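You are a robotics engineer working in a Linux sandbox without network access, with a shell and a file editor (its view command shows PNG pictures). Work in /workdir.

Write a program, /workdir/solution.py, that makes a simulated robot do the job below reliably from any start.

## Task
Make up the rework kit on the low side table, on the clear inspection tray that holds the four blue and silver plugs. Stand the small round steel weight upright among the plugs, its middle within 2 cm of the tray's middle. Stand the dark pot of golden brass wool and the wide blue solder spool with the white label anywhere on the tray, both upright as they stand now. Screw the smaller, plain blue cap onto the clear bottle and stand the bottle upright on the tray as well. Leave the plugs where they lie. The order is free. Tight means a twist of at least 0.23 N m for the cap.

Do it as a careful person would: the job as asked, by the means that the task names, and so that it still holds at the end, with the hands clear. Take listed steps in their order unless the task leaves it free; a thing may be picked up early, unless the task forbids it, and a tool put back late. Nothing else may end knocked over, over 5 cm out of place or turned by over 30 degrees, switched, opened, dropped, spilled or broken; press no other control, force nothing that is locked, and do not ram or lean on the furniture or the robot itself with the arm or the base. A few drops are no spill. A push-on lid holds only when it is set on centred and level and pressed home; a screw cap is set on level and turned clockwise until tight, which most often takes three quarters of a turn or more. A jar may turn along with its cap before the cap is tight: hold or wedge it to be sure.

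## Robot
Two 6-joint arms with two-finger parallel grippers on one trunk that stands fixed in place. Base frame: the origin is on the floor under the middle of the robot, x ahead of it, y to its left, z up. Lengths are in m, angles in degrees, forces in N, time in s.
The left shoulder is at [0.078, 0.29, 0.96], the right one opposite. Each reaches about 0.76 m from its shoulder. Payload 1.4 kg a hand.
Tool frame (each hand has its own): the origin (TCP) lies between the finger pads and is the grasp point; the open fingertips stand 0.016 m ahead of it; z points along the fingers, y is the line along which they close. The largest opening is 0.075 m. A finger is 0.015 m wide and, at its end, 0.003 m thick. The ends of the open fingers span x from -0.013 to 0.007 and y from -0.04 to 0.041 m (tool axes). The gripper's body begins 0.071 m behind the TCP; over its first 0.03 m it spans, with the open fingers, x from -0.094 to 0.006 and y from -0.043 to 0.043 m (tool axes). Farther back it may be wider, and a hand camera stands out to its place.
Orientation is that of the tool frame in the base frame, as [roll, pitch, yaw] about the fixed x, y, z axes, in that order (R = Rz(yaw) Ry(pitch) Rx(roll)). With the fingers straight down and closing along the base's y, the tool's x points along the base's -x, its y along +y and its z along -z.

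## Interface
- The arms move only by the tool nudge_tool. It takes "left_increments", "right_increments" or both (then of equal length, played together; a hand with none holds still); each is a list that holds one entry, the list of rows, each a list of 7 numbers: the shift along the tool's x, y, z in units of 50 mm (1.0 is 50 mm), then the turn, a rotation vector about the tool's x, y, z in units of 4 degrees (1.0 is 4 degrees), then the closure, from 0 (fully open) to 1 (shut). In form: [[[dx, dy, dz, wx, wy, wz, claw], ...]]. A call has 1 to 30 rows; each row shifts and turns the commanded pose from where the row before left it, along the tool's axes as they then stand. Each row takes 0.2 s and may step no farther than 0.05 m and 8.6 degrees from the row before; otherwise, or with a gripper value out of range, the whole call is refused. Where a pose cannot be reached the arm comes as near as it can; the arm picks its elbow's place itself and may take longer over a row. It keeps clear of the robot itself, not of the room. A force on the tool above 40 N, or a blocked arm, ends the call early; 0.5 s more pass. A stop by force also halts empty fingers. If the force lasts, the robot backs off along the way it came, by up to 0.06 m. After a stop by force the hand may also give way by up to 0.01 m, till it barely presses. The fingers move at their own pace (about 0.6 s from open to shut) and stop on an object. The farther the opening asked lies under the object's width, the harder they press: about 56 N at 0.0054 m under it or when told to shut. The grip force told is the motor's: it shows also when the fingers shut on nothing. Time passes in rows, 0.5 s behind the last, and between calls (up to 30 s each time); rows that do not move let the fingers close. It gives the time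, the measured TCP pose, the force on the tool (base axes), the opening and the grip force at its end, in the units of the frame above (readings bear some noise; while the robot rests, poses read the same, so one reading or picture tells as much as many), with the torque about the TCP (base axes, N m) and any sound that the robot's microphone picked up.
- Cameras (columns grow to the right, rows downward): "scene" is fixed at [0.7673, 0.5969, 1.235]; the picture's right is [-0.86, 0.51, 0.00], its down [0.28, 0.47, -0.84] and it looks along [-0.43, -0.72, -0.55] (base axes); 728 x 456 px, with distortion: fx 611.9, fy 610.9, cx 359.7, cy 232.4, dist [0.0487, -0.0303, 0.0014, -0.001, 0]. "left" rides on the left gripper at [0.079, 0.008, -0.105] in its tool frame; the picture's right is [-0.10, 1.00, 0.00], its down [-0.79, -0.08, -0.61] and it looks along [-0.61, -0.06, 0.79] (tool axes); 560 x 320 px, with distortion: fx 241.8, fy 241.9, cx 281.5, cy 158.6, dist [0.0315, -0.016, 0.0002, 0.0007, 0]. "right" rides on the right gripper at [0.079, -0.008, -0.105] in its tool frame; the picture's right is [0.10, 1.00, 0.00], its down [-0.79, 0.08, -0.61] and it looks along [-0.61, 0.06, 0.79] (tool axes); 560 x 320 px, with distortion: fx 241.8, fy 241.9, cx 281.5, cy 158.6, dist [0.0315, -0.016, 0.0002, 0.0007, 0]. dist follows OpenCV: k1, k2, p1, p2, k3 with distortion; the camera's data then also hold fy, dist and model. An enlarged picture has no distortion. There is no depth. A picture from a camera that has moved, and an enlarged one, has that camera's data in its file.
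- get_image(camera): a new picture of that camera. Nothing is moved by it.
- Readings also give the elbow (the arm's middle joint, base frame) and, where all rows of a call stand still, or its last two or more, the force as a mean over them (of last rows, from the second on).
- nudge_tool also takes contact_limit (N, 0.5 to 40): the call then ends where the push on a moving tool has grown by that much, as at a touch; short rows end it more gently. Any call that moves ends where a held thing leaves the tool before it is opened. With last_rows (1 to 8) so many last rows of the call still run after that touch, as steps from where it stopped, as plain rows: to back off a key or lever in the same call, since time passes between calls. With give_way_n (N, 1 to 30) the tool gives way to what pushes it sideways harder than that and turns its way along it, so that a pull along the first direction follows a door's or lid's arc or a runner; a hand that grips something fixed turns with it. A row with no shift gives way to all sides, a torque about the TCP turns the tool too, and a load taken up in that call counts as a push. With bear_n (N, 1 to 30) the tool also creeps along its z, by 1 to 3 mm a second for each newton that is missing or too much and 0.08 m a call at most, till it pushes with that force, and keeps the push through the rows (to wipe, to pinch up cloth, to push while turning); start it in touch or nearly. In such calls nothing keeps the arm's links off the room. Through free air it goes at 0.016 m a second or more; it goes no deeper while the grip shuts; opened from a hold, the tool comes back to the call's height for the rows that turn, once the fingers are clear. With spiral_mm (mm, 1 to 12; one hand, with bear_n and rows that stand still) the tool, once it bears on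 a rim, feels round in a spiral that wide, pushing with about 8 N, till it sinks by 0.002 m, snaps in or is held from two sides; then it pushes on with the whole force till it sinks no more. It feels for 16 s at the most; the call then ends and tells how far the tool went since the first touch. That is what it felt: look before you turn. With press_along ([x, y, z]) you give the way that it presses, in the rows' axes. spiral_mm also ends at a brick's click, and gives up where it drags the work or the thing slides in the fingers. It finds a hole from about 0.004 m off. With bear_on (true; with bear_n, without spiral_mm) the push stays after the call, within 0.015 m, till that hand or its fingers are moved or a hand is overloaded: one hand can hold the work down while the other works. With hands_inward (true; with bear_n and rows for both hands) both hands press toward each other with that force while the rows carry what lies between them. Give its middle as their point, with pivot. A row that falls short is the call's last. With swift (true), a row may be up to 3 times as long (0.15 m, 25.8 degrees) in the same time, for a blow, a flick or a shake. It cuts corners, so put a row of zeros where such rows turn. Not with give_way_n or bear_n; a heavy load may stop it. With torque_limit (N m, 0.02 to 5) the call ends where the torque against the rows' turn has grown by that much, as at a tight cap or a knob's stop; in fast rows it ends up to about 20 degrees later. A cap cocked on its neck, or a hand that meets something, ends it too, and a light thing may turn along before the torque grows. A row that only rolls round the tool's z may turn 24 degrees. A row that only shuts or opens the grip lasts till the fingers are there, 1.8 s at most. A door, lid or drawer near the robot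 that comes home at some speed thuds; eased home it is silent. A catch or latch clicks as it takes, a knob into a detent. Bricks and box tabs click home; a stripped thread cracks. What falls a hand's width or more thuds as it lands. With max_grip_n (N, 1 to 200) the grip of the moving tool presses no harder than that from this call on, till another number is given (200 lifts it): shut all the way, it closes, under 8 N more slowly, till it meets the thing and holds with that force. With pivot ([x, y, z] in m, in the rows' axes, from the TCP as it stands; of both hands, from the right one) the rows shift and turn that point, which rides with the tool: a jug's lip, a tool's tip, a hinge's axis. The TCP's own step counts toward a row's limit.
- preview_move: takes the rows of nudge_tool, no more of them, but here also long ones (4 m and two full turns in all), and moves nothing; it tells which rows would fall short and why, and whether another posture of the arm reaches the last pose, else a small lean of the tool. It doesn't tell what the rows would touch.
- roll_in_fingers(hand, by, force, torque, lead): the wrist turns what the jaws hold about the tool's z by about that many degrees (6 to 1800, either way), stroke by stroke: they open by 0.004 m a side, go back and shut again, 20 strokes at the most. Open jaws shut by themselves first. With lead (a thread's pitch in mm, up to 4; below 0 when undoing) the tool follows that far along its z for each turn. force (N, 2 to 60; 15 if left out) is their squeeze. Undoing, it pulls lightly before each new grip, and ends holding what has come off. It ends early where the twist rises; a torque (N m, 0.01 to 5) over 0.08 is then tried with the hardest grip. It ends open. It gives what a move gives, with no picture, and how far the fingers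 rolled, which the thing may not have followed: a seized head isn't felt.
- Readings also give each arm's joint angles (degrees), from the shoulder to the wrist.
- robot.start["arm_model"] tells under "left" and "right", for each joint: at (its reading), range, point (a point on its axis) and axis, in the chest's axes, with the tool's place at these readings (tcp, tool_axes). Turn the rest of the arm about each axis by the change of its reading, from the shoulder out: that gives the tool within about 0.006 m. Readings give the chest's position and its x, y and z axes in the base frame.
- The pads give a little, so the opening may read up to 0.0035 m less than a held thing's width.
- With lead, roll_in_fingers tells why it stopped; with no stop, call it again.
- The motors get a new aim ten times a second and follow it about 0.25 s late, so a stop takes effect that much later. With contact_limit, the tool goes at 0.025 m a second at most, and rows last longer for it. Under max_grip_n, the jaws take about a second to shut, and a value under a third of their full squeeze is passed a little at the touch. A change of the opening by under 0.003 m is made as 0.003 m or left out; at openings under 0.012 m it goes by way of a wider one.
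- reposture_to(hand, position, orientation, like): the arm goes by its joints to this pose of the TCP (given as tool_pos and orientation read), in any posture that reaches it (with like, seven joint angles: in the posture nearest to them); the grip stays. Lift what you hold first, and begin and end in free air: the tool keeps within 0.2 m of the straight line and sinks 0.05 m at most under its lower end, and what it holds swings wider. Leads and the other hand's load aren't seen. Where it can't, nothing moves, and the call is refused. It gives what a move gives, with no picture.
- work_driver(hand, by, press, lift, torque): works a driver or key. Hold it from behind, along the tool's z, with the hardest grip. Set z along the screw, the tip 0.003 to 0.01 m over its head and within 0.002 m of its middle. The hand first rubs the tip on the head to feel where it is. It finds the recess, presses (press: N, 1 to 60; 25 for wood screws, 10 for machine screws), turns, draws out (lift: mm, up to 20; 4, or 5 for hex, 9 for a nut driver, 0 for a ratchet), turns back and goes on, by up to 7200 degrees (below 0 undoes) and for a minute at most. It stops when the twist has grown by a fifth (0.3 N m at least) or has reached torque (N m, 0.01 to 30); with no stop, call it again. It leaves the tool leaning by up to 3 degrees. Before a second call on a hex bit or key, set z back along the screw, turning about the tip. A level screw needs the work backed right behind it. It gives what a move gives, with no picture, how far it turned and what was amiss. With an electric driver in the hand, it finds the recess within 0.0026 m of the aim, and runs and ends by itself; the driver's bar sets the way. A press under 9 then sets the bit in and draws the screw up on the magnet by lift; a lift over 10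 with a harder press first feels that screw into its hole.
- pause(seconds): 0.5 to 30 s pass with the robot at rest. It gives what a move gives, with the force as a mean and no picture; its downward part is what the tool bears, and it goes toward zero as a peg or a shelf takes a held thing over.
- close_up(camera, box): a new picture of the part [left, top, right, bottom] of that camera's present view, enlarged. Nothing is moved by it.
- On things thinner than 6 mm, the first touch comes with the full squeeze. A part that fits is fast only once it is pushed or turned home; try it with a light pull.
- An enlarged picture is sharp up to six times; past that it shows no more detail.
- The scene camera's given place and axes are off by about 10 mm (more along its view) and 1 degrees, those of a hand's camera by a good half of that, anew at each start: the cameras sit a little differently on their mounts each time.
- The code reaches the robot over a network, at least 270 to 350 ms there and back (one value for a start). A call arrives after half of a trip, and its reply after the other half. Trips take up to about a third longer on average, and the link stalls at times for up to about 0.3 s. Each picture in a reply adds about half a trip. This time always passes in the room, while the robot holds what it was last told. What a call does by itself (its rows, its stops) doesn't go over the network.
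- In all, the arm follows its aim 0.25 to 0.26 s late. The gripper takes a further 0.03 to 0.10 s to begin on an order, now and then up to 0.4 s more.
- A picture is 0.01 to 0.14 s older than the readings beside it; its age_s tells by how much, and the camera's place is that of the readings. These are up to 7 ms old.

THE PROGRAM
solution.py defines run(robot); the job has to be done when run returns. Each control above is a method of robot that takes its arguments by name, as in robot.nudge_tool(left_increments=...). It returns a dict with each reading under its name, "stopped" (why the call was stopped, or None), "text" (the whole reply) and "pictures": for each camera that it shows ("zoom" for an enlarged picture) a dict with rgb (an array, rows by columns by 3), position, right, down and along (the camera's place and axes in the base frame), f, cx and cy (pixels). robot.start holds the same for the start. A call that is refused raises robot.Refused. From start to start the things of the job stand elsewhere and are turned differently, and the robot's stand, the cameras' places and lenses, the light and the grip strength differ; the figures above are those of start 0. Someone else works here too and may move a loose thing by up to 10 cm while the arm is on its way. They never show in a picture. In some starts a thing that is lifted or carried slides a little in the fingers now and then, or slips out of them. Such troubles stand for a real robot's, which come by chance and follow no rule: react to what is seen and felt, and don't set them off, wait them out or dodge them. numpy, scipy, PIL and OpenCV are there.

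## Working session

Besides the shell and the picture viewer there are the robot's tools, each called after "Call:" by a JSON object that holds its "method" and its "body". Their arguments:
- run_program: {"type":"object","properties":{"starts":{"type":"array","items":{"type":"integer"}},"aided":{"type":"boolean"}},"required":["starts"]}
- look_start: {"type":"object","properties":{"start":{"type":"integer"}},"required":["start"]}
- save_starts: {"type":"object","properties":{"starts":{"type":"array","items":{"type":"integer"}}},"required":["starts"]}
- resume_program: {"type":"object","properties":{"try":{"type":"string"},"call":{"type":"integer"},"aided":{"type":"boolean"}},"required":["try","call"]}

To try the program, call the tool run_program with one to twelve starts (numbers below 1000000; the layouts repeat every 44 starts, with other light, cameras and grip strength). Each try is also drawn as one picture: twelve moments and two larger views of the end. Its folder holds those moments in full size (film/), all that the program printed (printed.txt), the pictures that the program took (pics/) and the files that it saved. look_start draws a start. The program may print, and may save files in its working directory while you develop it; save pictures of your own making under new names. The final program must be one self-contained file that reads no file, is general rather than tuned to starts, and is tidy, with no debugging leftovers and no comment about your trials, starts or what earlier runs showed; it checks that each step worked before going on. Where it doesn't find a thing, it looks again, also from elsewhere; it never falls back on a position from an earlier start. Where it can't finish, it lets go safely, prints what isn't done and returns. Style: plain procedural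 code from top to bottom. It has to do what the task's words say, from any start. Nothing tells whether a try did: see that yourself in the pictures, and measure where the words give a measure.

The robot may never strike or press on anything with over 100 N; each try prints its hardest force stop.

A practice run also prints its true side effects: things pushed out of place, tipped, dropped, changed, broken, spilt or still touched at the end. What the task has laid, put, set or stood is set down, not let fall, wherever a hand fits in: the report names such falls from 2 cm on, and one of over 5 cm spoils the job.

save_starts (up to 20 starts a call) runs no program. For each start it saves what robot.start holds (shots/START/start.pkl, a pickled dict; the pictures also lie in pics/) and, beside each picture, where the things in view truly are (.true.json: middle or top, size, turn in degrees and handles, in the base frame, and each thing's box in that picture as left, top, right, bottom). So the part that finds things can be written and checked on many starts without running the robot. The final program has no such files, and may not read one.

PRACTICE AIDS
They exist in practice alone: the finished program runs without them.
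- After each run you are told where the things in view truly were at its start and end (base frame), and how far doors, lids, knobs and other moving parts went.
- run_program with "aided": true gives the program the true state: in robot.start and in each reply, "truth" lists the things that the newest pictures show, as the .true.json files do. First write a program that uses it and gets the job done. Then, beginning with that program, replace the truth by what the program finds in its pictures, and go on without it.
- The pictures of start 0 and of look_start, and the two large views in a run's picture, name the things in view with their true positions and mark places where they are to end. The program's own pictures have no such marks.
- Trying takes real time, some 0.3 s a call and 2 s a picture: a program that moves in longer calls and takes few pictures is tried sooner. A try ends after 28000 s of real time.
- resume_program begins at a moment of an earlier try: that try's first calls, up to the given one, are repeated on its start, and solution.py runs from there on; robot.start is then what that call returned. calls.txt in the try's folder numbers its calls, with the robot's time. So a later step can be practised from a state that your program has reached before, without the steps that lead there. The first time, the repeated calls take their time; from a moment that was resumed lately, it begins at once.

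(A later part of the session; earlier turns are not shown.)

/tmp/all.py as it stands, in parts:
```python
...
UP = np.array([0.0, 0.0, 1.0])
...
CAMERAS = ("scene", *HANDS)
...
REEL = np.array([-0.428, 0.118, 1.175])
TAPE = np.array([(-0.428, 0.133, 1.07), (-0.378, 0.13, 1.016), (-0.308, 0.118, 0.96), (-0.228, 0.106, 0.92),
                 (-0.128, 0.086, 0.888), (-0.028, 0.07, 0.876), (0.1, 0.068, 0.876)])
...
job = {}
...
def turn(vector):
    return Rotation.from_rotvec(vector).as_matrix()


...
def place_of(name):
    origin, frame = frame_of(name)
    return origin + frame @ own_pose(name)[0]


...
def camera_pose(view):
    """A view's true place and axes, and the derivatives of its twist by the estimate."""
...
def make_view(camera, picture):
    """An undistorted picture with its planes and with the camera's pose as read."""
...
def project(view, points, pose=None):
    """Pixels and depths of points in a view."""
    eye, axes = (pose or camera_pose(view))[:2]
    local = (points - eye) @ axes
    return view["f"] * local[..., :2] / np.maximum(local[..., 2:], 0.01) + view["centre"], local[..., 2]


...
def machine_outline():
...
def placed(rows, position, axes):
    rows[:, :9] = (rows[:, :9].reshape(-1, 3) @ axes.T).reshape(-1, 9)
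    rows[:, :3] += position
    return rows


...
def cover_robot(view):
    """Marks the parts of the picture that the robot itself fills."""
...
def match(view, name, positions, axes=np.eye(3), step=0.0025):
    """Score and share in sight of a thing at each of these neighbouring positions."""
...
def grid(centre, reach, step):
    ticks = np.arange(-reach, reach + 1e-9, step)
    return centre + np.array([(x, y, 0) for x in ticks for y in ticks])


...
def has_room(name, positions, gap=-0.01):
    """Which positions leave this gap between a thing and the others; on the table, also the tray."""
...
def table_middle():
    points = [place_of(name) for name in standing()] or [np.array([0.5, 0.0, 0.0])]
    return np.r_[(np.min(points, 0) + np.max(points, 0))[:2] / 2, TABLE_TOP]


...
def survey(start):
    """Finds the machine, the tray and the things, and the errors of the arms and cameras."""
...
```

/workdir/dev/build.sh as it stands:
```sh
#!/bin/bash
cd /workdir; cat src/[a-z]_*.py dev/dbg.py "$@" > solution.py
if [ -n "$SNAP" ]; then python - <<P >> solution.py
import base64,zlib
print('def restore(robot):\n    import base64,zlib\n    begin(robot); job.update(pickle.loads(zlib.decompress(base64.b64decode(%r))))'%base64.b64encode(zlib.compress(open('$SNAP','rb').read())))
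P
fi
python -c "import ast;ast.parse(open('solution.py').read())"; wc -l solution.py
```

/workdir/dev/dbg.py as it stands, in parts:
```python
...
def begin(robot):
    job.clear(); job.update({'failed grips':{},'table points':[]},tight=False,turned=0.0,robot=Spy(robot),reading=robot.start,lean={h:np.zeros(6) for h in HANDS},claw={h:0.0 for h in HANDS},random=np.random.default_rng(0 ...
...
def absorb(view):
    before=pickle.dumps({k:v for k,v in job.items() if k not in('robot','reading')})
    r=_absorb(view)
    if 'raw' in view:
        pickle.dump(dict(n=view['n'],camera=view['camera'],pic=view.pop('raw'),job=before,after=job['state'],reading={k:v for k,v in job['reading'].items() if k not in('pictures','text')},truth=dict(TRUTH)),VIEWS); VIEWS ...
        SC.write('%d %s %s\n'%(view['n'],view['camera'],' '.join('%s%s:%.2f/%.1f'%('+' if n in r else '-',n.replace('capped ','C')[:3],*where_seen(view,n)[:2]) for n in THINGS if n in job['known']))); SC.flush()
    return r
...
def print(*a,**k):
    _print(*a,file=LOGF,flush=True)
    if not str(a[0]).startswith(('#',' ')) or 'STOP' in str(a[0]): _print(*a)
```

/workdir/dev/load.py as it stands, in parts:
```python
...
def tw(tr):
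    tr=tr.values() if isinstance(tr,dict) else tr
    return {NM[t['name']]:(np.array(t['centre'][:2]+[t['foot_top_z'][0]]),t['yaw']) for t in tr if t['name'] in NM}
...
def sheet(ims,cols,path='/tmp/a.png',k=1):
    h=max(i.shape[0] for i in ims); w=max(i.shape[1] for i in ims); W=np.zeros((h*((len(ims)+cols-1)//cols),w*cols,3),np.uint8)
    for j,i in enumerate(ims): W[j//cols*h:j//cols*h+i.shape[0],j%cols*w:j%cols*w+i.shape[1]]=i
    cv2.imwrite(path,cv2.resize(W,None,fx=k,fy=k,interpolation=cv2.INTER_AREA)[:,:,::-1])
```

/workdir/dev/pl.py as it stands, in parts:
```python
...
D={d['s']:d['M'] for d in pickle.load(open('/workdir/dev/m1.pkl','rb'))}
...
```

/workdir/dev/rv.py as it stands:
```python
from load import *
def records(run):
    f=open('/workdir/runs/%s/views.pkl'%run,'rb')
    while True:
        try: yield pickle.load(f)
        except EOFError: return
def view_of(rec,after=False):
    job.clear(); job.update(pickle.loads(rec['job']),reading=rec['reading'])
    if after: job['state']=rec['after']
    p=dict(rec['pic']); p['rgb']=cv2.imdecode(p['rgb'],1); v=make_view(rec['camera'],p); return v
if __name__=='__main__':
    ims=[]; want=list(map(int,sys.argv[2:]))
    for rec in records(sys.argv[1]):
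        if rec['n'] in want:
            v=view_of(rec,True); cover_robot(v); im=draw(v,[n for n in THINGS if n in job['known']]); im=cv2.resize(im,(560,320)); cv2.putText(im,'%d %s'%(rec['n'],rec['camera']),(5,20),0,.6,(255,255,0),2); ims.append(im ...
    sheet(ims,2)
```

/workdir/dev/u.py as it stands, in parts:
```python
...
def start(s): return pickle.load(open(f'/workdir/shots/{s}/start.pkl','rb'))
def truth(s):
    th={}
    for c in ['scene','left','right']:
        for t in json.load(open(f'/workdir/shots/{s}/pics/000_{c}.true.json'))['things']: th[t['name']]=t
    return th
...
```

```bash
cd /workdir/dev && cat > x9.py <<'E'
def run(robot):
    begin(robot); survey(robot.start)
    import resource
    print('# reel',TRUTH.get('reel',{}).get('centre'),'lost',list(job['lost']),'MB',resource.getrusage(resource.RUSAGE_SELF).ru_maxrss//1024)
E
./build.sh dev/x9.py
```

```text
1824 solution.py
```

Call:
{"method": "run_program", "body": {"starts": [2,14,17,21,25,27,29,31,33,43,4,9], "aided": true}}

```text
start 2: the program ran to its end; ended at 21 s after 9 calls; force stops 0; side effects: none; picture: runs/026_start2/film.png
truly, at the start (base frame, m): test weight middle [0.357, 0.089, 0.682], turned 146.0 degrees; parts tray middle [0.653, -0.03, 0.668], turned 90.0 degrees; brass wool pot middle [0.448, 0.098, 0.678], turned -93.0 degrees; solder spool middle [0.483, -0.041, 0.68], turned 163.0 degrees; brine bottle middle [0.457, -0.158, 0.728], turned -34.0 degrees; cap middle [0.393, -0.03, 0.673], turned 90.0 degrees; data plug middle [0.598, -0.07, 0.674], turned 180.0 degrees; data plug middle [0.598, 0.01, 0.674], turned 180.0 degrees
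truly, at the end (base frame, m): test weight middle [0.357, 0.089, 0.682], turned 146.0 degrees; parts tray middle [0.653, -0.03, 0.668], turned 90.0 degrees; brass wool pot middle [0.448, 0.098, 0.678], turned -93.0 degrees; solder spool middle [0.483, -0.041, 0.68], turned 163.0 degrees; brine bottle middle [0.457, -0.158, 0.728], turned -34.0 degrees; cap middle [0.393, -0.03, 0.673], turned 90.0 degrees; data plug middle [0.598, -0.07, 0.674], turned 180.0 degrees

start 14: the program ran to its end; ended at 21 s after 9 calls; force stops 0; side effects: none; picture: runs/026_start14/film.png
truly, at the start (base frame, m): test weight middle [0.352, 0.137, 0.682], turned -67.0 degrees; parts tray middle [0.618, -0.03, 0.668], turned 90.0 degrees; brass wool pot middle [0.411, 0.052, 0.678], turned 48.0 degrees; solder spool middle [0.458, -0.055, 0.68], turned 180.0 degrees; brine bottle middle [0.35, -0.152, 0.728], turned -123.0 degrees; cap middle [0.358, -0.03, 0.673], turned 90.0 degrees; data plug middle [0.563, -0.07, 0.674], turned 180.0 degrees; data plug middle [0.563, 0.01, 0.674], turned 180.0 degrees; data plug middle [0.673, -0.07, 0.674], turned -180.0 degrees
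truly, at the end (base frame, m): test weight middle [0.352, 0.137, 0.682], turned -67.0 degrees; parts tray middle [0.618, -0.03, 0.668], turned 90.0 degrees; brass wool pot middle [0.411, 0.052, 0.678], turned 48.0 degrees; solder spool middle [0.458, -0.055, 0.68], turned 180.0 degrees; brine bottle middle [0.35, -0.152, 0.728], turned -123.0 degrees; cap middle [0.358, -0.03, 0.673], turned 90.0 degrees; data plug middle [0.563, -0.07, 0.674], turned 180.0 degrees

start 17: the program ran to its end; ended at 18 s after 9 calls; force stops 0; side effects: none; picture: runs/026_start17/film.png
truly, at the start (base frame, m): test weight middle [0.434, 0.141, 0.682], turned 60.0 degrees; parts tray middle [0.66, 0.022, 0.668], turned 90.0 degrees; brass wool pot middle [0.49, 0.072, 0.678], turned 180.0 degrees; solder spool middle [0.494, -0.043, 0.68], turned 177.0 degrees; brine bottle middle [0.397, -0.123, 0.728], turned 22.0 degrees; cap middle [0.4, 0.022, 0.673], turned 90.0 degrees; data plug middle [0.605, -0.018, 0.674], turned 180.0 degrees; data plug middle [0.605, 0.062, 0.674], turned 180.0 degrees
truly, at the end (base frame, m): test weight middle [0.434, 0.141, 0.682], turned 60.0 degrees; parts tray middle [0.66, 0.022, 0.668], turned 90.0 degrees; brass wool pot middle [0.49, 0.072, 0.678], turned 180.0 degrees; solder spool middle [0.494, -0.043, 0.68], turned 177.0 degrees; brine bottle middle [0.397, -0.123, 0.728], turned 22.0 degrees; cap middle [0.4, 0.022, 0.673], turned 90.0 degrees

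start 21: the program ran to its end; ended at 30 s after 13 calls; force stops 0; side effects: none; picture: runs/026_start21/film.png
truly, at the start (base frame, m): test weight middle [0.432, 0.133, 0.682], turned -39.0 degrees; parts tray middle [0.669, -0.059, 0.668], turned 87.0 degrees; brass wool pot middle [0.474, -0.05, 0.678], turned 81.0 degrees; solder spool middle [0.366, -0.109, 0.68], turned -88.0 degrees; brine bottle middle [0.497, -0.166, 0.728], turned -109.0 degrees; cap middle [0.388, -0.03, 0.673], turned 90.0 degrees; data plug middle [0.612, -0.096, 0.674], turned 177.0 degrees; data plug middle [0.616, -0.016, 0.674], turned 177.0 degrees
truly, at the end (base frame, m): test weight middle [0.432, 0.133, 0.682], turned -39.0 degrees; parts tray middle [0.669, -0.059, 0.668], turned 87.0 degrees; brass wool pot middle [0.474, -0.05, 0.678], turned 81.0 degrees; solder spool middle [0.366, -0.109, 0.68], turned -88.0 degrees; brine bottle middle [0.497, -0.166, 0.728], turned -109.0 degrees; cap middle [0.388, -0.03, 0.673], turned 90.0 degrees; data plug middle [0.612, -0.096, 0.674], turned 177.0 degrees

start 25: the program ran to its end; ended at 21 s after 9 calls; force stops 0; side effects: none; picture: runs/026_start25/film.png
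truly, at the start (base frame, m): test weight middle [0.392, 0.17, 0.682], turned 15.0 degrees; parts tray middle [0.64, 0.002, 0.668], turned 84.0 degrees; brass wool pot middle [0.422, 0.09, 0.678], turned 97.0 degrees; solder spool middle [0.459, -0.005, 0.68], turned 180.0 degrees; brine bottle middle [0.436, -0.11, 0.728], turned -14.0 degrees; cap middle [0.359, 0.02, 0.673], turned 90.0 degrees; data plug middle [0.589, 0.047, 0.674], turned 174.0 degrees
truly, at the end (base frame, m): test weight middle [0.392, 0.17, 0.682], turned 15.0 degrees; parts tray middle [0.64, 0.002, 0.668], turned 84.0 degrees; brass wool pot middle [0.422, 0.09, 0.678], turned 97.0 degrees; solder spool middle [0.459, -0.005, 0.68], turned 180.0 degrees; brine bottle middle [0.436, -0.11, 0.728], turned -14.0 degrees; cap middle [0.359, 0.02, 0.673], turned 90.0 degrees

start 27: the program ran to its end; ended at 23 s after 9 calls; force stops 0; side effects: none; picture: runs/026_start27/film.png
truly, at the start (base frame, m): test weight middle [0.43, 0.184, 0.682], turned 81.0 degrees; parts tray middle [0.66, -0.006, 0.668], turned 81.0 degrees; brass wool pot middle [0.448, 0.082, 0.678], turned 9.0 degrees; solder spool middle [0.468, -0.002, 0.68], turned -11.0 degrees; brine bottle middle [0.472, -0.113, 0.728], turned 72.0 degrees; cap middle [0.373, 0.02, 0.673], turned 90.0 degrees; data plug middle [0.6, -0.037, 0.674], turned 171.0 degrees; data plug middle [0.612, 0.042, 0.674], turned 171.0 degrees
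truly, at the end (base frame, m): test weight middle [0.43, 0.184, 0.682], turned 81.0 degrees; parts tray middle [0.66, -0.006, 0.668], turned 81.0 degrees; brass wool pot middle [0.448, 0.082, 0.678], turned 9.0 degrees; solder spool middle [0.468, -0.002, 0.68], turned -11.0 degrees; brine bottle middle [0.472, -0.113, 0.728], turned 72.0 degrees; cap middle [0.373, 0.02, 0.673], turned 90.0 degrees

start 29: the program ran to its end; ended at 20 s after 9 calls; force stops 0; side effects: none; picture: runs/026_start29/film.png
truly, at the start (base frame, m): test weight middle [0.449, 0.07, 0.682], turned 90.0 degrees; parts tray middle [0.617, -0.03, 0.668], turned 90.0 degrees; brass wool pot middle [0.358, 0.054, 0.678], turned -89.0 degrees; solder spool middle [0.457, -0.055, 0.68], turned 180.0 degrees; brine bottle middle [0.447, -0.14, 0.728], turned 90.0 degrees; cap middle [0.357, -0.03, 0.673], turned 90.0 degrees; data plug middle [0.562, -0.07, 0.674], turned 180.0 degrees; data plug middle [0.562, 0.01, 0.674], turned 180.0 degrees; data plug middle [0.672, -0.07, 0.674], turned -180.0 degrees
truly, at the end (base frame, m): test weight middle [0.449, 0.07, 0.682], turned 90.0 degrees; parts tray middle [0.617, -0.03, 0.668], turned 90.0 degrees; brass wool pot middle [0.358, 0.054, 0.678], turned -89.0 degrees; solder spool middle [0.457, -0.055, 0.68], turned 180.0 degrees; brine bottle middle [0.447, -0.14, 0.728], turned 90.0 degrees; cap middle [0.357, -0.03, 0.673], turned 90.0 degrees; data plug middle [0.562, -0.07, 0.674], turned 180.0 degrees

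start 31: the program ran to its end; ended at 23 s after 9 calls; force stops 0; side effects: none; picture: runs/026_start31/film.png
truly, at the start (base frame, m): test weight middle [0.408, 0.124, 0.682], turned -162.0 degrees; parts tray middle [0.669, -0.017, 0.668], turned 80.0 degrees; brass wool pot middle [0.405, 0.045, 0.678], turned 34.0 degrees; solder spool middle [0.486, -0.055, 0.68], turned 180.0 degrees; brine bottle middle [0.465, -0.163, 0.728], turned 102.0 degrees; cap middle [0.386, -0.03, 0.673], turned 90.0 degrees; data plug middle [0.608, -0.047, 0.674], turned 170.0 degrees; data plug middle [0.621, 0.032, 0.674], turned 170.0 degrees; data plug middle [0.717, -0.066, 0.674], turned 170.0 degrees
truly, at the end (base frame, m): test weight middle [0.408, 0.124, 0.682], turned -162.0 degrees; parts tray middle [0.669, -0.017, 0.668], turned 80.0 degrees; brass wool pot middle [0.405, 0.045, 0.678], turned 34.0 degrees; solder spool middle [0.486, -0.055, 0.68], turned 180.0 degrees; brine bottle middle [0.465, -0.163, 0.728], turned 102.0 degrees; cap middle [0.386, -0.03, 0.673], turned 90.0 degrees

start 33: the program ran to its end; ended at 64 s after 20 calls; force stops 0; side effects: none; picture: runs/026_start33/film.png
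truly, at the start (base frame, m): test weight middle [0.43, 0.037, 0.682], turned 2.0 degrees; parts tray middle [0.663, -0.03, 0.668], turned 90.0 degrees; brass wool pot middle [0.499, 0.042, 0.678], turned 28.0 degrees; solder spool middle [0.503, -0.055, 0.68], turned 180.0 degrees; brine bottle middle [0.357, -0.159, 0.728], turned 32.0 degrees; cap middle [0.403, -0.03, 0.673], turned 90.0 degrees; data plug middle [0.608, -0.07, 0.674], turned 180.0 degrees
truly, at the end (base frame, m): test weight middle [0.43, 0.037, 0.682], turned 2.0 degrees; parts tray middle [0.663, -0.03, 0.668], turned 90.0 degrees; brass wool pot middle [0.499, 0.042, 0.678], turned 28.0 degrees; solder spool middle [0.503, -0.055, 0.68], turned 180.0 degrees; brine bottle middle [0.357, -0.159, 0.728], turned 32.0 degrees; cap middle [0.403, -0.03, 0.673], turned 90.0 degrees; data plug middle [0.608, -0.07, 0.674], turned 180.0 degrees; data plug middle [0.608, 0.01, 0.674], turned 180.0 degrees; data plug middle [0.718, -0.07, 0.674], turned -180.0 degrees; data plug middle [0.718, 0.01, 0.674], turned 180.0 degrees; low side table middle [0.538, -0.025, 0.33], turned 90.0 degrees; inspection machine take-up spool middle [0.649, 0.08, 1.175], turned to 0.0 degrees (shut 0.0, open 360.0)
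truly, parts that move: inspection machine take-up spool turns from 0 (shut) to 360 (open) degrees: 0 at the start, 0 to 0 on the way, 0 at the end

start 43: the program ran to its end; ended at 26 s after 10 calls; force stops 0; side effects: none; picture: runs/026_start43/film.png
truly, at the start (base frame, m): test weight middle [0.371, 0.106, 0.682], turned -106.0 degrees; parts tray middle [0.624, 0.02, 0.668], turned 90.0 degrees; brass wool pot middle [0.391, 0.177, 0.678], turned -105.0 degrees; solder spool middle [0.452, -0.007, 0.68], turned -165.0 degrees; brine bottle middle [0.389, -0.105, 0.728], turned -73.0 degrees; cap middle [0.364, 0.02, 0.673], turned 90.0 degrees; data plug middle [0.569, -0.02, 0.674], turned 180.0 degrees; data plug middle [0.569, 0.06, 0.674], turned 180.0 degrees; data plug middle [0.679, -0.02, 0.674], turned -180.0 degrees
truly, at the end (base frame, m): test weight middle [0.371, 0.106, 0.682], turned -106.0 degrees; parts tray middle [0.624, 0.02, 0.668], turned 90.0 degrees; brass wool pot middle [0.391, 0.177, 0.678], turned -105.0 degrees; solder spool middle [0.452, -0.007, 0.68], turned -165.0 degrees; brine bottle middle [0.389, -0.105, 0.728], turned -73.0 degrees; cap middle [0.364, 0.02, 0.673], turned 90.0 degrees

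start 4: the program ran to its end; ended at 54 s after 18 calls; force stops 0; side effects: none; picture: runs/026_start4/film.png
truly, at the start (base frame, m): test weight middle [0.44, 0.131, 0.682], turned -13.0 degrees; parts tray middle [0.71, -0.002, 0.668], turned 90.0 degrees; brass wool pot middle [0.519, 0.144, 0.678], turned -174.0 degrees; solder spool middle [0.544, 0.054, 0.68], turned -146.0 degrees; brine bottle middle [0.428, -0.142, 0.728], turned -48.0 degrees; cap middle [0.45, -0.002, 0.673], turned 90.0 degrees
truly, at the end (base frame, m): test weight middle [0.44, 0.131, 0.682], turned -13.0 degrees; parts tray middle [0.71, -0.002, 0.668], turned 90.0 degrees; brass wool pot middle [0.519, 0.144, 0.678], turned -174.0 degrees; solder spool middle [0.544, 0.054, 0.68], turned -146.0 degrees; brine bottle middle [0.428, -0.142, 0.728], turned -48.0 degrees

start 9: the program ran to its end; ended at 24 s after 9 calls; force stops 0; side effects: none; picture: runs/026_start9/film.png
truly, at the start (base frame, m): test weight middle [0.467, 0.072, 0.682], turned -45.0 degrees; parts tray middle [0.677, -0.052, 0.668], turned 85.0 degrees; brass wool pot middle [0.5, -0.023, 0.678], turned -12.0 degrees; solder spool middle [0.466, -0.105, 0.68], turned 180.0 degrees; brine bottle middle [0.321, -0.212, 0.728], turned -96.0 degrees; cap middle [0.366, -0.08, 0.673], turned 90.0 degrees; data plug middle [0.618, -0.087, 0.674], turned 175.0 degrees; data plug middle [0.626, -0.007, 0.674], turned 175.0 degrees
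truly, at the end (base frame, m): test weight middle [0.467, 0.072, 0.682], turned -45.0 degrees; parts tray middle [0.677, -0.052, 0.668], turned 85.0 degrees; brass wool pot middle [0.5, -0.023, 0.678], turned -12.0 degrees; solder spool middle [0.466, -0.105, 0.68], turned 180.0 degrees; brine bottle middle [0.321, -0.212, 0.728], turned -96.0 degrees; cap middle [0.366, -0.08, 0.673], turned 90.0 degrees
```

```bash
cd /workdir; for d in runs/026_*; do echo == $d; grep -v travel $d/log.txt | cut -c1-170; done
```

```text
== runs/026_start14
#4-4 search_machine() -> 0.76 [ 745.2   74.4 1175. ] -91.6 3s 
#0-9 survey() -> None 15s cap[-1 -3  0] spo[-2 -5  0] pot[ 0 -5  1] wei[ 2 -5  0] bot[-3 -2  0] tra[-3 -8  0]
# reel None lost [] MB 238
== runs/026_start17
#4-4 search_machine() -> 0.71 [ 689.6  224.8 1175. ] -92.4 3s 
#0-9 survey() -> None 15s cap[-12  -2   0] spo[-13  -2   0] pot[-12  -3   1] wei[-12  -3   0] bot[-13  -2   0] tra[-14  -4   0]
# reel None lost [] MB 237
== runs/026_start2
#4-4 search_machine() -> 0.79 [ 736.1   78.5 1175. ] -89.7 3s 
#0-9 survey() -> None 15s cap[ 0 -6  0] spo[-1 -7  0] pot[ 1 -7  1] wei[ 2 -5  0] bot[-2 -6  0] tra[-2 -8  0]
# reel None lost [] MB 232
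== runs/026_start21
#4-4 search_machine() -> 0.52 [  90.4 -171.5 1175. ] 56.1 3s 
#8-8 search_machine() -> 0.70 [ 628.7   72.9 1175. ] -89.6 6s 
#0-13 survey() -> None 23s cap[ -5 -10   0] spo[-5 -9  0] pot[ -6 -10   1] wei[ -4 -11   0] bot[ -7 -10   0] tra[ -8 -12   0]
# reel None lost [] MB 288
== runs/026_start25
#4-4 search_machine() -> 0.83 [ 782.7  131.1 1175. ] -90.0 3s 
#0-9 survey() -> None 14s cap[-3 -4  0] spo[-3 -6  0] pot[-2 -6  1] wei[-1 -6  0] bot[-5 -5  0] tra[-6 -8  0]
# reel None lost [] MB 234
== runs/026_start27
#4-4 search_machine() -> 0.81 [ 798.1  134.  1175. ] -90.0 4s 
#0-9 survey() -> None 16s cap[13  5  0] spo[13  6  0] pot[12  5  1] wei[11  5  0] bot[14  7  0] tra[11  7  0]
# reel None lost [] MB 240
== runs/026_start29
#4-4 search_machine() -> 0.82 [ 743.    66.1 1175. ] -91.3 3s 
#0-9 survey() -> None 14s cap[  3 -14   0] spo[  1 -17   0] pot[  6 -15   1] wei[  6 -18   0] bot[ -2 -16   0] tra[  1 -22   0]
# reel None lost [] MB 235
== runs/026_start31
#4-4 search_machine() -> 0.80 [ 732.1   84.6 1175. ] -89.2 3s 
#0-9 survey() -> None 15s cap[-4  8  0] spo[-4 13  1] pot[-8  8  0] wei[-11   8   0] bot[ 1 13  0] tra[-8 20  0]
# reel None lost [] MB 238
== runs/026_start33
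#4-4 search_machine() -> 0.78 [ 634.    77.8 1175. ] -89.6 4s 
#0-20 survey() -> None 24s cap[-6  2  0] spo[-6  3  0] pot[-6  3  1] wei[-124 -278    0] bot[-5  2  0] tra[-8  4  0]
# reel [0.649, 0.08, 1.175] lost [] MB 322
== runs/026_start4
#4-4 search_machine() -> 0.44 [ 495.6  315.8 1175. ] -36.6 4s 
#8-8 search_machine() -> 0.38 [ 325.   -32.1 1175. ] 15.2 7s 
#12-12 search_machine() -> 0.72 [ 734.7  190.2 1175. ] -88.9 10s 
#0-18 survey() -> None 39s cap[-6 10  0] spo[-9 12  0] pot[-11  11   1] wei[-10   9   0] bot[-2  9  0] tra[-10  17   0]
# reel None lost [] MB 281
== runs/026_start43
#4-4 search_machine() -> 0.70 [ 778.9  127.7 1175. ] -90.1 4s 
#0-10 survey() -> None 16s cap[-12  -5   0] spo[-13  -6   0] pot[-10  -6   1] wei[-11  -5   0] bot[-14  -5   0] tra[-14  -9   0]
# reel None lost [] MB 238
== runs/026_start9
#4-4 search_machine() -> 0.67 [ 638.9  334.  1175. ] -75.1 4s 
#0-9 survey() -> None 16s cap[3 4 0] spo[3 5 0] pot[2 5 1] wei[2 4 0] bot[4 5 0] tra[1 5 0]
# reel None lost [] MB 266
```

```bash
cd /workdir/dev && export OMP_NUM_THREADS=1 OPENBLAS_NUM_THREADS=1 && cat > m9.py <<'E'
from rv import *
import pl
def allviews(run,upto=99):
    s=int(run.split('start')[1]); d=start(s%44); vs=[]
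    for r in records(run):
        if r['n']<=upto: v=view_of(r,True); cover_robot(v); v['pose0']=camera_pose(v); vs.append(v)
    if s<44:
        keep=job['reading']; job['reading']=d
        v0=[make_view(c,d['pictures'][c]) for c in CAMERAS]
        for v in v0: cover_robot(v)
        vs=v0+vs; job['reading']=keep
    return vs
def show(v,M):
    im=np.clip(v['colour'],0,255).astype(np.uint8)
    for (o,R),col in zip(M,((255,0,0),(0,255,255))):
        rows=placed(machine_outline(),o,R); pts=np.vstack([rows[:,:3],o+TAPE@R.T,o+(REEL+.105*np.array([(np.cos(a),0,np.sin(a)) for a in np.arange(0,6.3,.3)]))@R.T])
        q,dp=project(v,pts)
        for p in q[dp>.05]: cv2.circle(im,np.round(p).astype(int).tolist(),2,col,-1)
    return cv2.resize(im,(560,320))
if __name__=='__main__':
    ims=[]
    for run in sys.argv[1:]:
        vs=allviews(run,9); M=[pickle.load(open('/workdir/runs/%s/survey.pkl'%run,'rb'))['machine']]
        ims+=[show(v,M) for v in vs]
    sheet(ims,3,k=.8)
E
python m9.py 026_start9 026_start33
```

```text
(no output)
```

View /tmp/a.png

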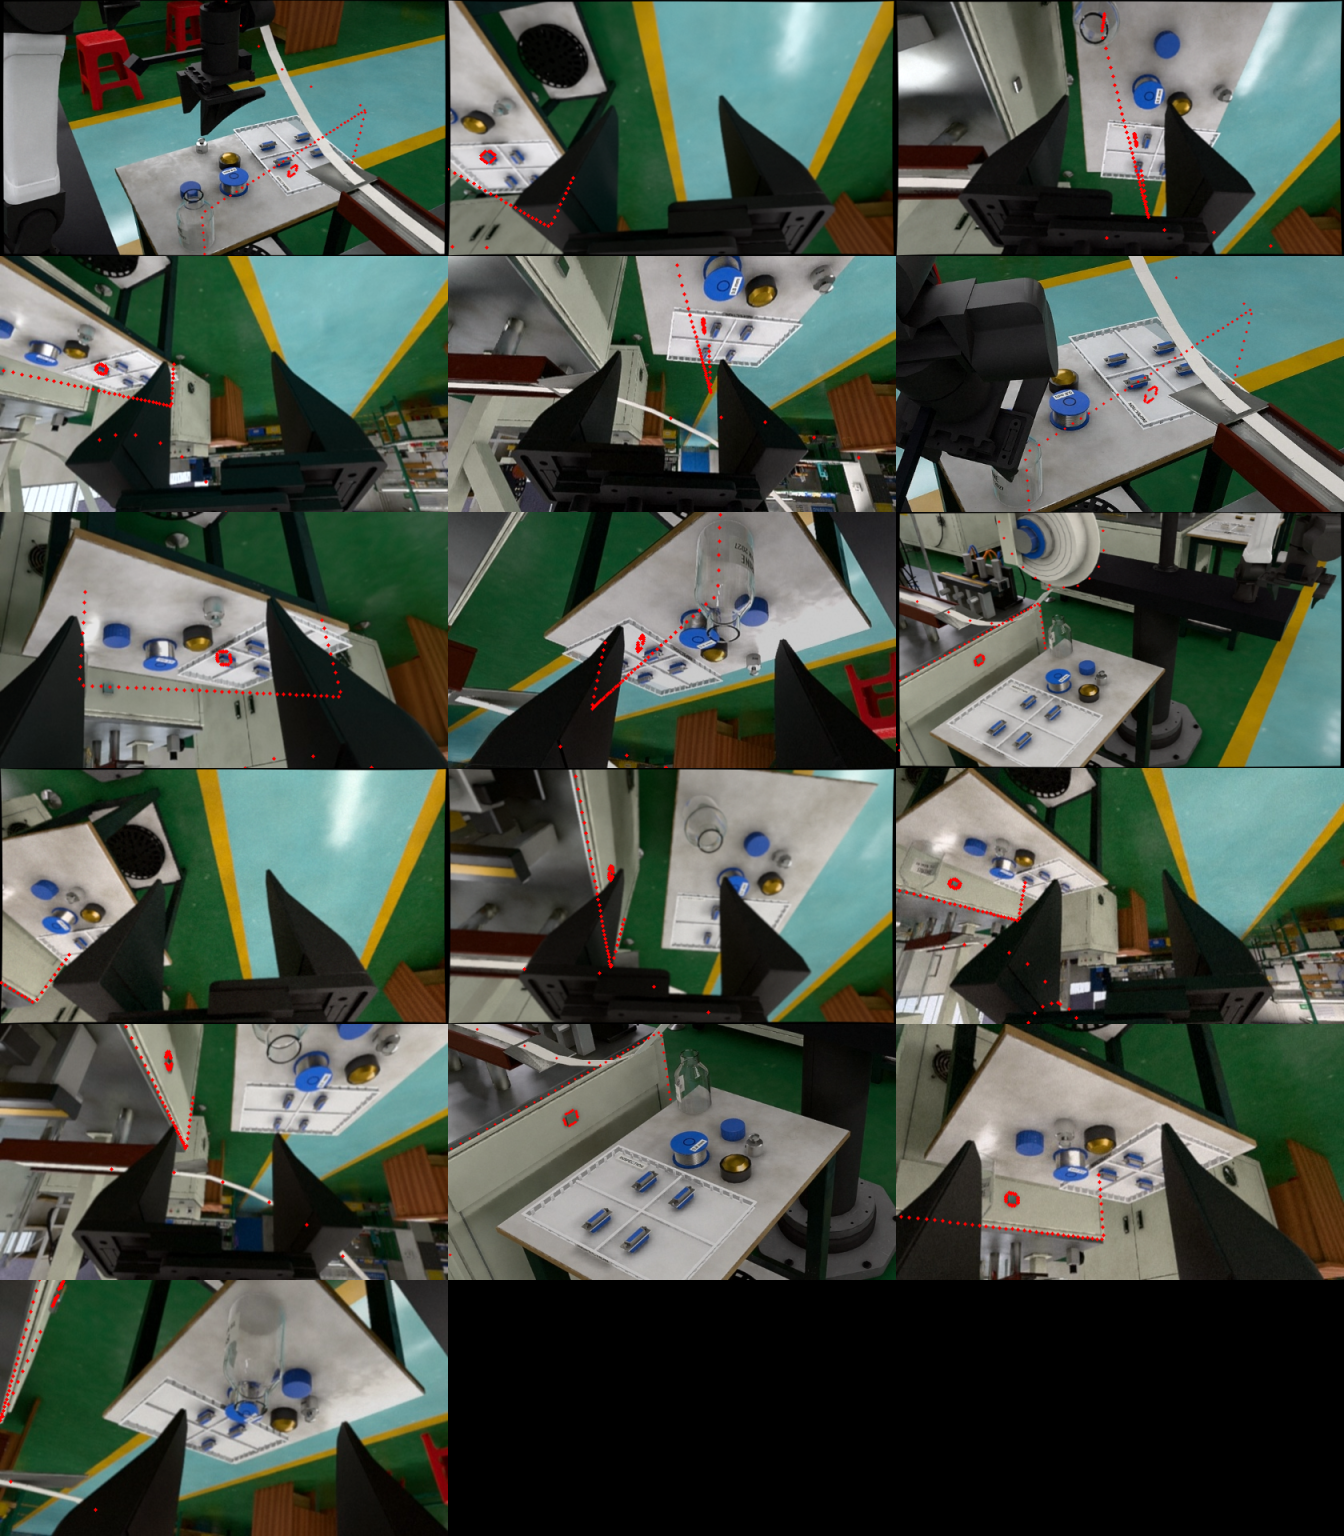

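```bash
cd /workdir/dev && export OMP_NUM_THREADS=1 OPENBLAS_NUM_THREADS=1 && cat u.py | head -20; cat > m10.py <<'E'
from pl import *
import glob
for s in range(44):
    tr=truth(s); tr=list(tr.values()) if isinstance(tr,dict) else tr; T=tw(tr)
    tb=[t for t in tr if 'side table' in t['name']]
    R=turn(UP*(np.radians(T['cap'][1])+np.pi))
    runs=sorted(glob.glob('/workdir/runs/*_start%d/survey.pkl'%s))
    m=None
    if D[s]: m=D[s][0]-R@(REEL*[1,1,0]); m[2]=0
    elif runs: m=pickle.load(open(runs[-1],'rb'))['machine'][0]
    f=lambda p:((p-m)@R*1e3)[:2].round().astype(int) if m is not None else None
    print(s,'T' if D[s] else 'e','yaw %.0f tray %.0f'%(T['cap'][1]-180,T['tray'][1]-T['cap'][1]),'table',(f(np.array(tb[0]['centre'])),tb[0]['size'][:2]) if tb else None,'tray',f(T['tray'][0]),'bot',f(T['bottle'][0]),'wei',f(T['weight'][0]))
E
python m10.py
```

```text
import json,pickle,numpy as np,cv2
def start(s): return pickle.load(open(f'/workdir/shots/{s}/start.pkl','rb'))
def truth(s):
    th={}
    for c in ['scene','left','right']:
        for t in json.load(open(f'/workdir/shots/{s}/pics/000_{c}.true.json'))['things']: th[t['name']]=t
    return th
def proj(p,X):
    R=np.array([p['right'],p['down'],p['along']]); c=(np.asarray(X)-p['position'])@R.T
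    x=c[...,0]/c[...,2]; y=c[...,1]/c[...,2]
    if 'dist' in p:
        k1,k2,p1,p2,k3=p['dist']; r=x*x+y*y; g=1+k1*r+k2*r*r
        x,y=x*g+2*p1*x*y+p2*(r+2*x*x), y*g+p1*(r+2*y*y)+2*p2*x*y
    return np.stack([p['f']*x+p['cx'],p.get('fy',p['f'])*y+p['cy']],-1)
0 T yaw -90 tray 0 table None tray [-417   93] bot [-286 -134] wei [-503 -159]
1 e yaw -90 tray 0 table None tray None bot None wei None
2 e yaw -90 tray 0 table None tray [-320   33] bot [-192 -163] wei [-439 -263]
3 T yaw 0 tray -7 table None tray [-319   12] bot [-202 -327] wei [-466 -286]
4 e yaw -90 tray 0 table None tray [-238   85] bot [ -98 -197] wei [-371 -185]
5 T yaw 0 tray -348 table None tray [-308  220] bot [-177  -72] wei [-485   44]
6 T yaw -45 tray 0 table None tray [-318  250] bot [-178  -55] wei [-459  -16]
7 T yaw -45 tray -6 table None tray [-364  243] bot [-177   31] wei [-468  -45]
8 T yaw -90 tray 10 table None tray [-362  112] bot [-259 -134] wei [-534  -70]
9 e yaw -90 tray -5 table None tray [-58  42] bot [ 102 -314] wei [-182 -168]
10 T yaw -90 tray -6 table None tray [-369  146] bot [-287 -183] wei [-454  -73]
11 T yaw 0 tray 0 table None tray [-318  -18] bot [-184 -272] wei [-477 -324]
12 T yaw 0 tray -344 table None tray [-303    4] bot [-220 -298] wei [-451 -307]
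13 T yaw -45 tray 0 table None tray [-318  190] bot [-200  -43] wei [-414    9]
14 e yaw -90 tray 0 table None tray [-320    3] bot [-198 -265] wei [-487 -263]
15 e yaw -90 tray 0 table None tray None bot None wei None
16 T yaw -90 tray 0 table None tray [-318  198] bot [-181   39] wei [-423   20]
17 e yaw -90 tray 0 table None tray [-220  106] bot [ -75 -157] wei [-339 -120]
18 T yaw 0 tray 0 table None tray [-318  -64] bot [-191 -303] wei [-455 -278]
19 e yaw -90 tray 0 table None tray [-316  180] bot [-177  -95] wei [-477   34]
20 e yaw -45 tray -11 table None tray None bot None wei None
21 e yaw -90 tray -3 table None tray [-297  155] bot [-190  -17] wei [-489  -82]
22 T yaw -90 tray 2 table None tray [-447   95] bot [-334 -132] wei [-602 -197]
23 e yaw -45 tray 0 table None tray None bot None wei None
24 T yaw -45 tray 0 table None tray [-180   93] bot [ -67 -176] wei [-290 -205]
25 e yaw -90 tray -6 table None tray [-299  -25] bot [-187 -229] wei [-467 -273]
26 T yaw -90 tray 0 table None tray [-416   93] bot [-289 -177] wei [-540  -79]
27 e yaw -90 tray -9 table None tray [-288  -20] bot [-181 -208] wei [-478 -250]
28 e yaw -45 tray 5 table None tray None bot None wei None
29 e yaw -90 tray 0 table None tray [-329    2] bot [-219 -168] wei [-429 -166]
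30 e yaw -90 tray 0 table None tray [-218   99] bot [ -81 -106] wei [-325 -163]
31 e yaw -90 tray -10 table None tray [-328   49] bot [-182 -155] wei [-469 -212]
32 e yaw -90 tray 0 table None tray [-240   96] bot [-112 -144] wei [-371 -119]
33 e yaw -90 tray 0 table None tray [-321  144] bot [-192 -162] wei [-388  -89]
34 T yaw -90 tray 0 table None tray [-475   93] bot [-372 -219] wei [-647  -81]
35 T yaw 0 tray 0 table None tray [-318   -6] bot [-197 -205] wei [-391 -285]
36 T yaw -90 tray 0 table None tray [-478   93] bot [-342  -78] wei [-546  -80]
37 e yaw -90 tray 1 table None tray None bot None wei None
38 T yaw -90 tray 0 table None tray [-223   93] bot [-91 -83] wei [-386 -141]
39 T yaw -90 tray 0 table None tray [-318  170] bot [-169   -7] wei [-479  -45]
40 T yaw -90 tray 0 table None tray [-378   93] bot [-267 -117] wei [-535 -111]
41 T yaw -90 tray 0 table None tray [-318  191] bot [-176  -34] wei [-454   43]
42 T yaw -90 tray 12 table None tray [-431  125] bot [-312 -196] wei [-606  -92]
43 e yaw -90 tray 0 table None tray [-320  -36] bot [-195 -271] wei [-406 -289]
```

```bash
cd /workdir/dev && export OMP_NUM_THREADS=1 OPENBLAS_NUM_THREADS=1 && cat > w1.py <<'E'
from m9 import *
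from u import truth
ims=[]
for run in sys.argv[1:]:
    vs=allviews(run,14); s=int(run.split('start')[1]); T=tw(truth(s))
    off=np.mean([place_of(n)-T[n][0] for n in('pot','spool','cap')],0)*[1,1,0]; p=T['weight'][0]+off; job['known'].discard('weight'); row=[]
    for v in vs[:9]:
        g=grid(p,.006,.003); sc,sh=match(v,'weight',g,np.eye(3),.003); k=sc.argmax()
        q,dp=project(v,p+.02*UP); h=.05*v['f']/dp
        M=np.array([[70/h,0,70-q[0]*70/h],[0,70/h,70-q[1]*70/h]]); im=cv2.warpAffine(np.clip(v['colour'],0,255).astype(np.uint8),M,(140,140),flags=cv2.INTER_CUBIC)
        cv2.putText(im,'%.2f/%.1f'%(sc[k],sh[k]),(2,14),0,.5,(255,0,0),1); row.append(im)
    ims+=row+[row[0]*0]*(9-len(row))
sheet(ims,9)
E
python w1.py 026_start33 026_start9 026_start4 026_start2 026_start21 026_start43 026_start31
```

```text
(no output)
```

View /tmp/a.png

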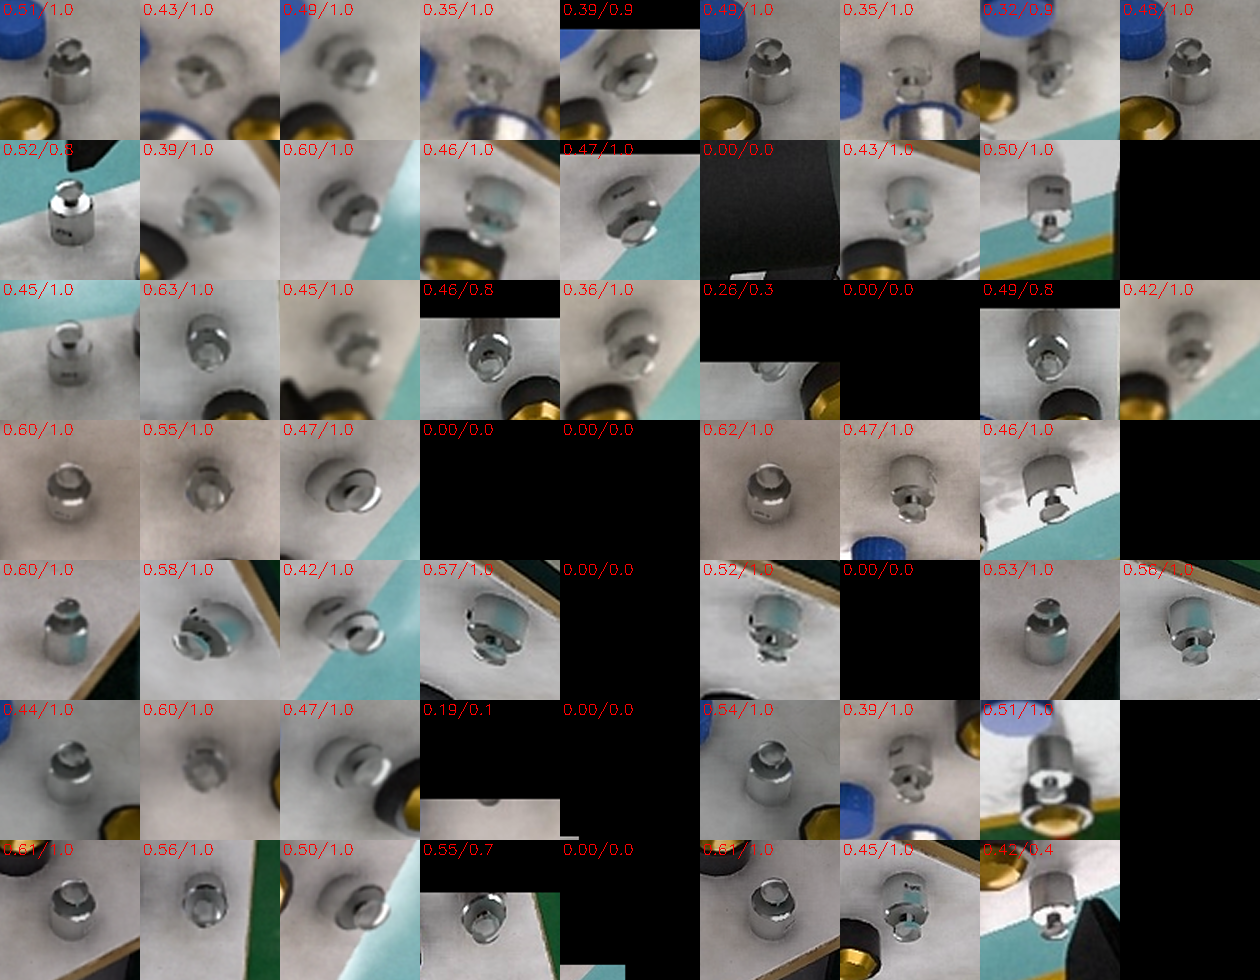

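```bash
cd /workdir/dev && export OMP_NUM_THREADS=1 OPENBLAS_NUM_THREADS=1 && cat > w2.py <<'E'
from m9 import *
from u import truth
import glob,os
def maps(vs,name,centre,reach=.3,step=.003):
    P=[];S=[]
    tiles=int(np.ceil(reach/.03))
    for middle in grid(centre,reach*(1-1/tiles),2*reach/tiles):
        pos=grid(middle,reach/tiles,step); pos=pos[has_room(name,pos)]
        if len(pos): P.append(pos); S.append(np.array([match(v,name,pos,np.eye(3),step) for v in vs]))
    return np.vstack(P),np.concatenate(S,2).astype(np.float16)
out={}
for d in sorted(glob.glob('/workdir/runs/02[36]_*/survey.pkl'))[int(sys.argv[1])::2]:
    run=d.split('/')[-2]; s=int(run.split('start')[1]); T=tw(truth(s))
    n=int(open(d.replace('survey.pkl','log.txt')).read().split(' survey()')[0].split('#0-')[1]); n=9 if s==33 else min(n,17)
    vs=allviews(run,n)[1:]
    if len(vs)>8: vs=vs[:4]+vs[-3:]
    off=np.mean([place_of(n)-T[n][0] for n in('pot','spool','cap')],0)*[1,1,0]
    for name in('weight','bottle'):
        job['known']-={'weight','bottle'}
        out[run,name]=(T[name][0]+off,*maps(vs,name,table_middle()))
pickle.dump(out,open('/tmp/w%s.pkl'%sys.argv[1],'wb'))
E
python w2.py 0 & python w2.py 1; wait; cat > w3.py <<'E'
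import pickle,numpy as np
O={**pickle.load(open('/tmp/w0.pkl','rb')),**pickle.load(open('/tmp/w1.pkl','rb'))}
for name in('weight','bottle'):
  for sub in (slice(None),slice(-3,None)):
    for tag,f in (('mean',lambda s,v:s.sum(0)/np.maximum(v.sum(0),1)),('min2',lambda s,v:s.sum(0)/np.maximum(v.sum(0),2)),('plus1',lambda s,v:s.sum(0)/(v.sum(0)+1)),('sqrt',lambda s,v:(s-.1*v).sum(0)/np.sqrt(np.maximum(v.sum(0),1))),('llr',lambda s,v:(s-.25*v).sum(0))):
        T=[];F=[]
        for (run,n),(p,P,S) in O.items():
            if n!=name: continue
            S=S[sub].astype(float); sc=f(S[:,0],np.minimum(S[:,1]/.6,1)); d=np.linalg.norm((P-p)[:,:2],axis=1)
            T.append(sc[d<.012].max()); F.append(sc[d>.03].max())
        print(name,sub.start,tag,'true',np.sort(T)[:5].round(2),'false',np.sort(F)[-5:].round(2),'margin',np.sort(np.array(T)-F)[:3].round(2))
E
python w3.py
```

```text
weight None mean true [0.35 0.41 0.42 0.43 0.43] false [0.28 0.32 0.32 0.36 0.37] margin [0.07 0.1  0.11]
weight None min2 true [0.35 0.41 0.42 0.43 0.43] false [0.26 0.27 0.27 0.31 0.32] margin [0.09 0.16 0.17]
weight None plus1 true [0.31 0.36 0.36 0.37 0.37] false [0.21 0.21 0.21 0.22 0.23] margin [0.1  0.16 0.18]
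weight None sqrt true [0.66 0.79 0.8  0.8  0.81] false [0.31 0.33 0.36 0.37 0.4 ] margin [0.33 0.39 0.53]
weight None llr true [0.7  1.   1.04 1.08 1.09] false [0.09 0.11 0.13 0.14 0.16] margin [0.65 0.91 0.97]
weight -3 mean true [0.34 0.44 0.45 0.45 0.45] false [0.37 0.38 0.38 0.39 0.42] margin [-0.02  0.07  0.07]
weight -3 min2 true [0.34 0.44 0.45 0.45 0.45] false [0.31 0.32 0.32 0.34 0.34] margin [0.07 0.15 0.15]
weight -3 plus1 true [0.25 0.3  0.33 0.33 0.34] false [0.21 0.21 0.22 0.23 0.27] margin [0.07 0.09 0.1 ]
weight -3 sqrt true [0.41 0.49 0.57 0.58 0.6 ] false [0.31 0.32 0.33 0.34 0.35] margin [0.15 0.19 0.31]
weight -3 llr true [0.26 0.4  0.5  0.56 0.59] false [0.17 0.17 0.18 0.19 0.28] margin [0.15 0.21 0.44]
bottle None mean true [0.49 0.52 0.52 0.52 0.52] false [0.3  0.31 0.33 0.34 0.34] margin [0.2  0.25 0.26]
bottle None min2 true [0.49 0.52 0.52 0.52 0.52] false [0.28 0.29 0.31 0.34 0.34] margin [0.2  0.25 0.26]
bottle None plus1 true [0.42 0.44 0.45 0.45 0.45] false [0.22 0.22 0.23 0.24 0.26] margin [0.2  0.25 0.25]
bottle None sqrt true [0.97 0.98 0.99 1.02 1.02] false [0.34 0.37 0.37 0.39 0.44] margin [0.65 0.7  0.72]
bottle None llr true [1.19 1.44 1.55 1.59 1.61] false [0.12 0.14 0.16 0.21 0.29] margin [1.05 1.43 1.48]
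bottle -3 mean true [0.44 0.48 0.5  0.5  0.51] false [0.33 0.37 0.41 0.43 0.45] margin [0.12 0.15 0.17]
bottle -3 min2 true [0.44 0.48 0.5  0.5  0.51] false [0.31 0.31 0.32 0.32 0.33] margin [0.17 0.21 0.21]
bottle -3 plus1 true [0.33 0.34 0.37 0.37 0.38] false [0.23 0.23 0.23 0.26 0.26] margin [0.14 0.16 0.17]
bottle -3 sqrt true [0.58 0.59 0.64 0.68 0.69] false [0.35 0.35 0.35 0.36 0.4 ] margin [0.33 0.34 0.37]
bottle -3 llr true [0.54 0.57 0.61 0.63 0.71] false [0.17 0.19 0.2  0.26 0.26] margin [0.48 0.5  0.53]
```

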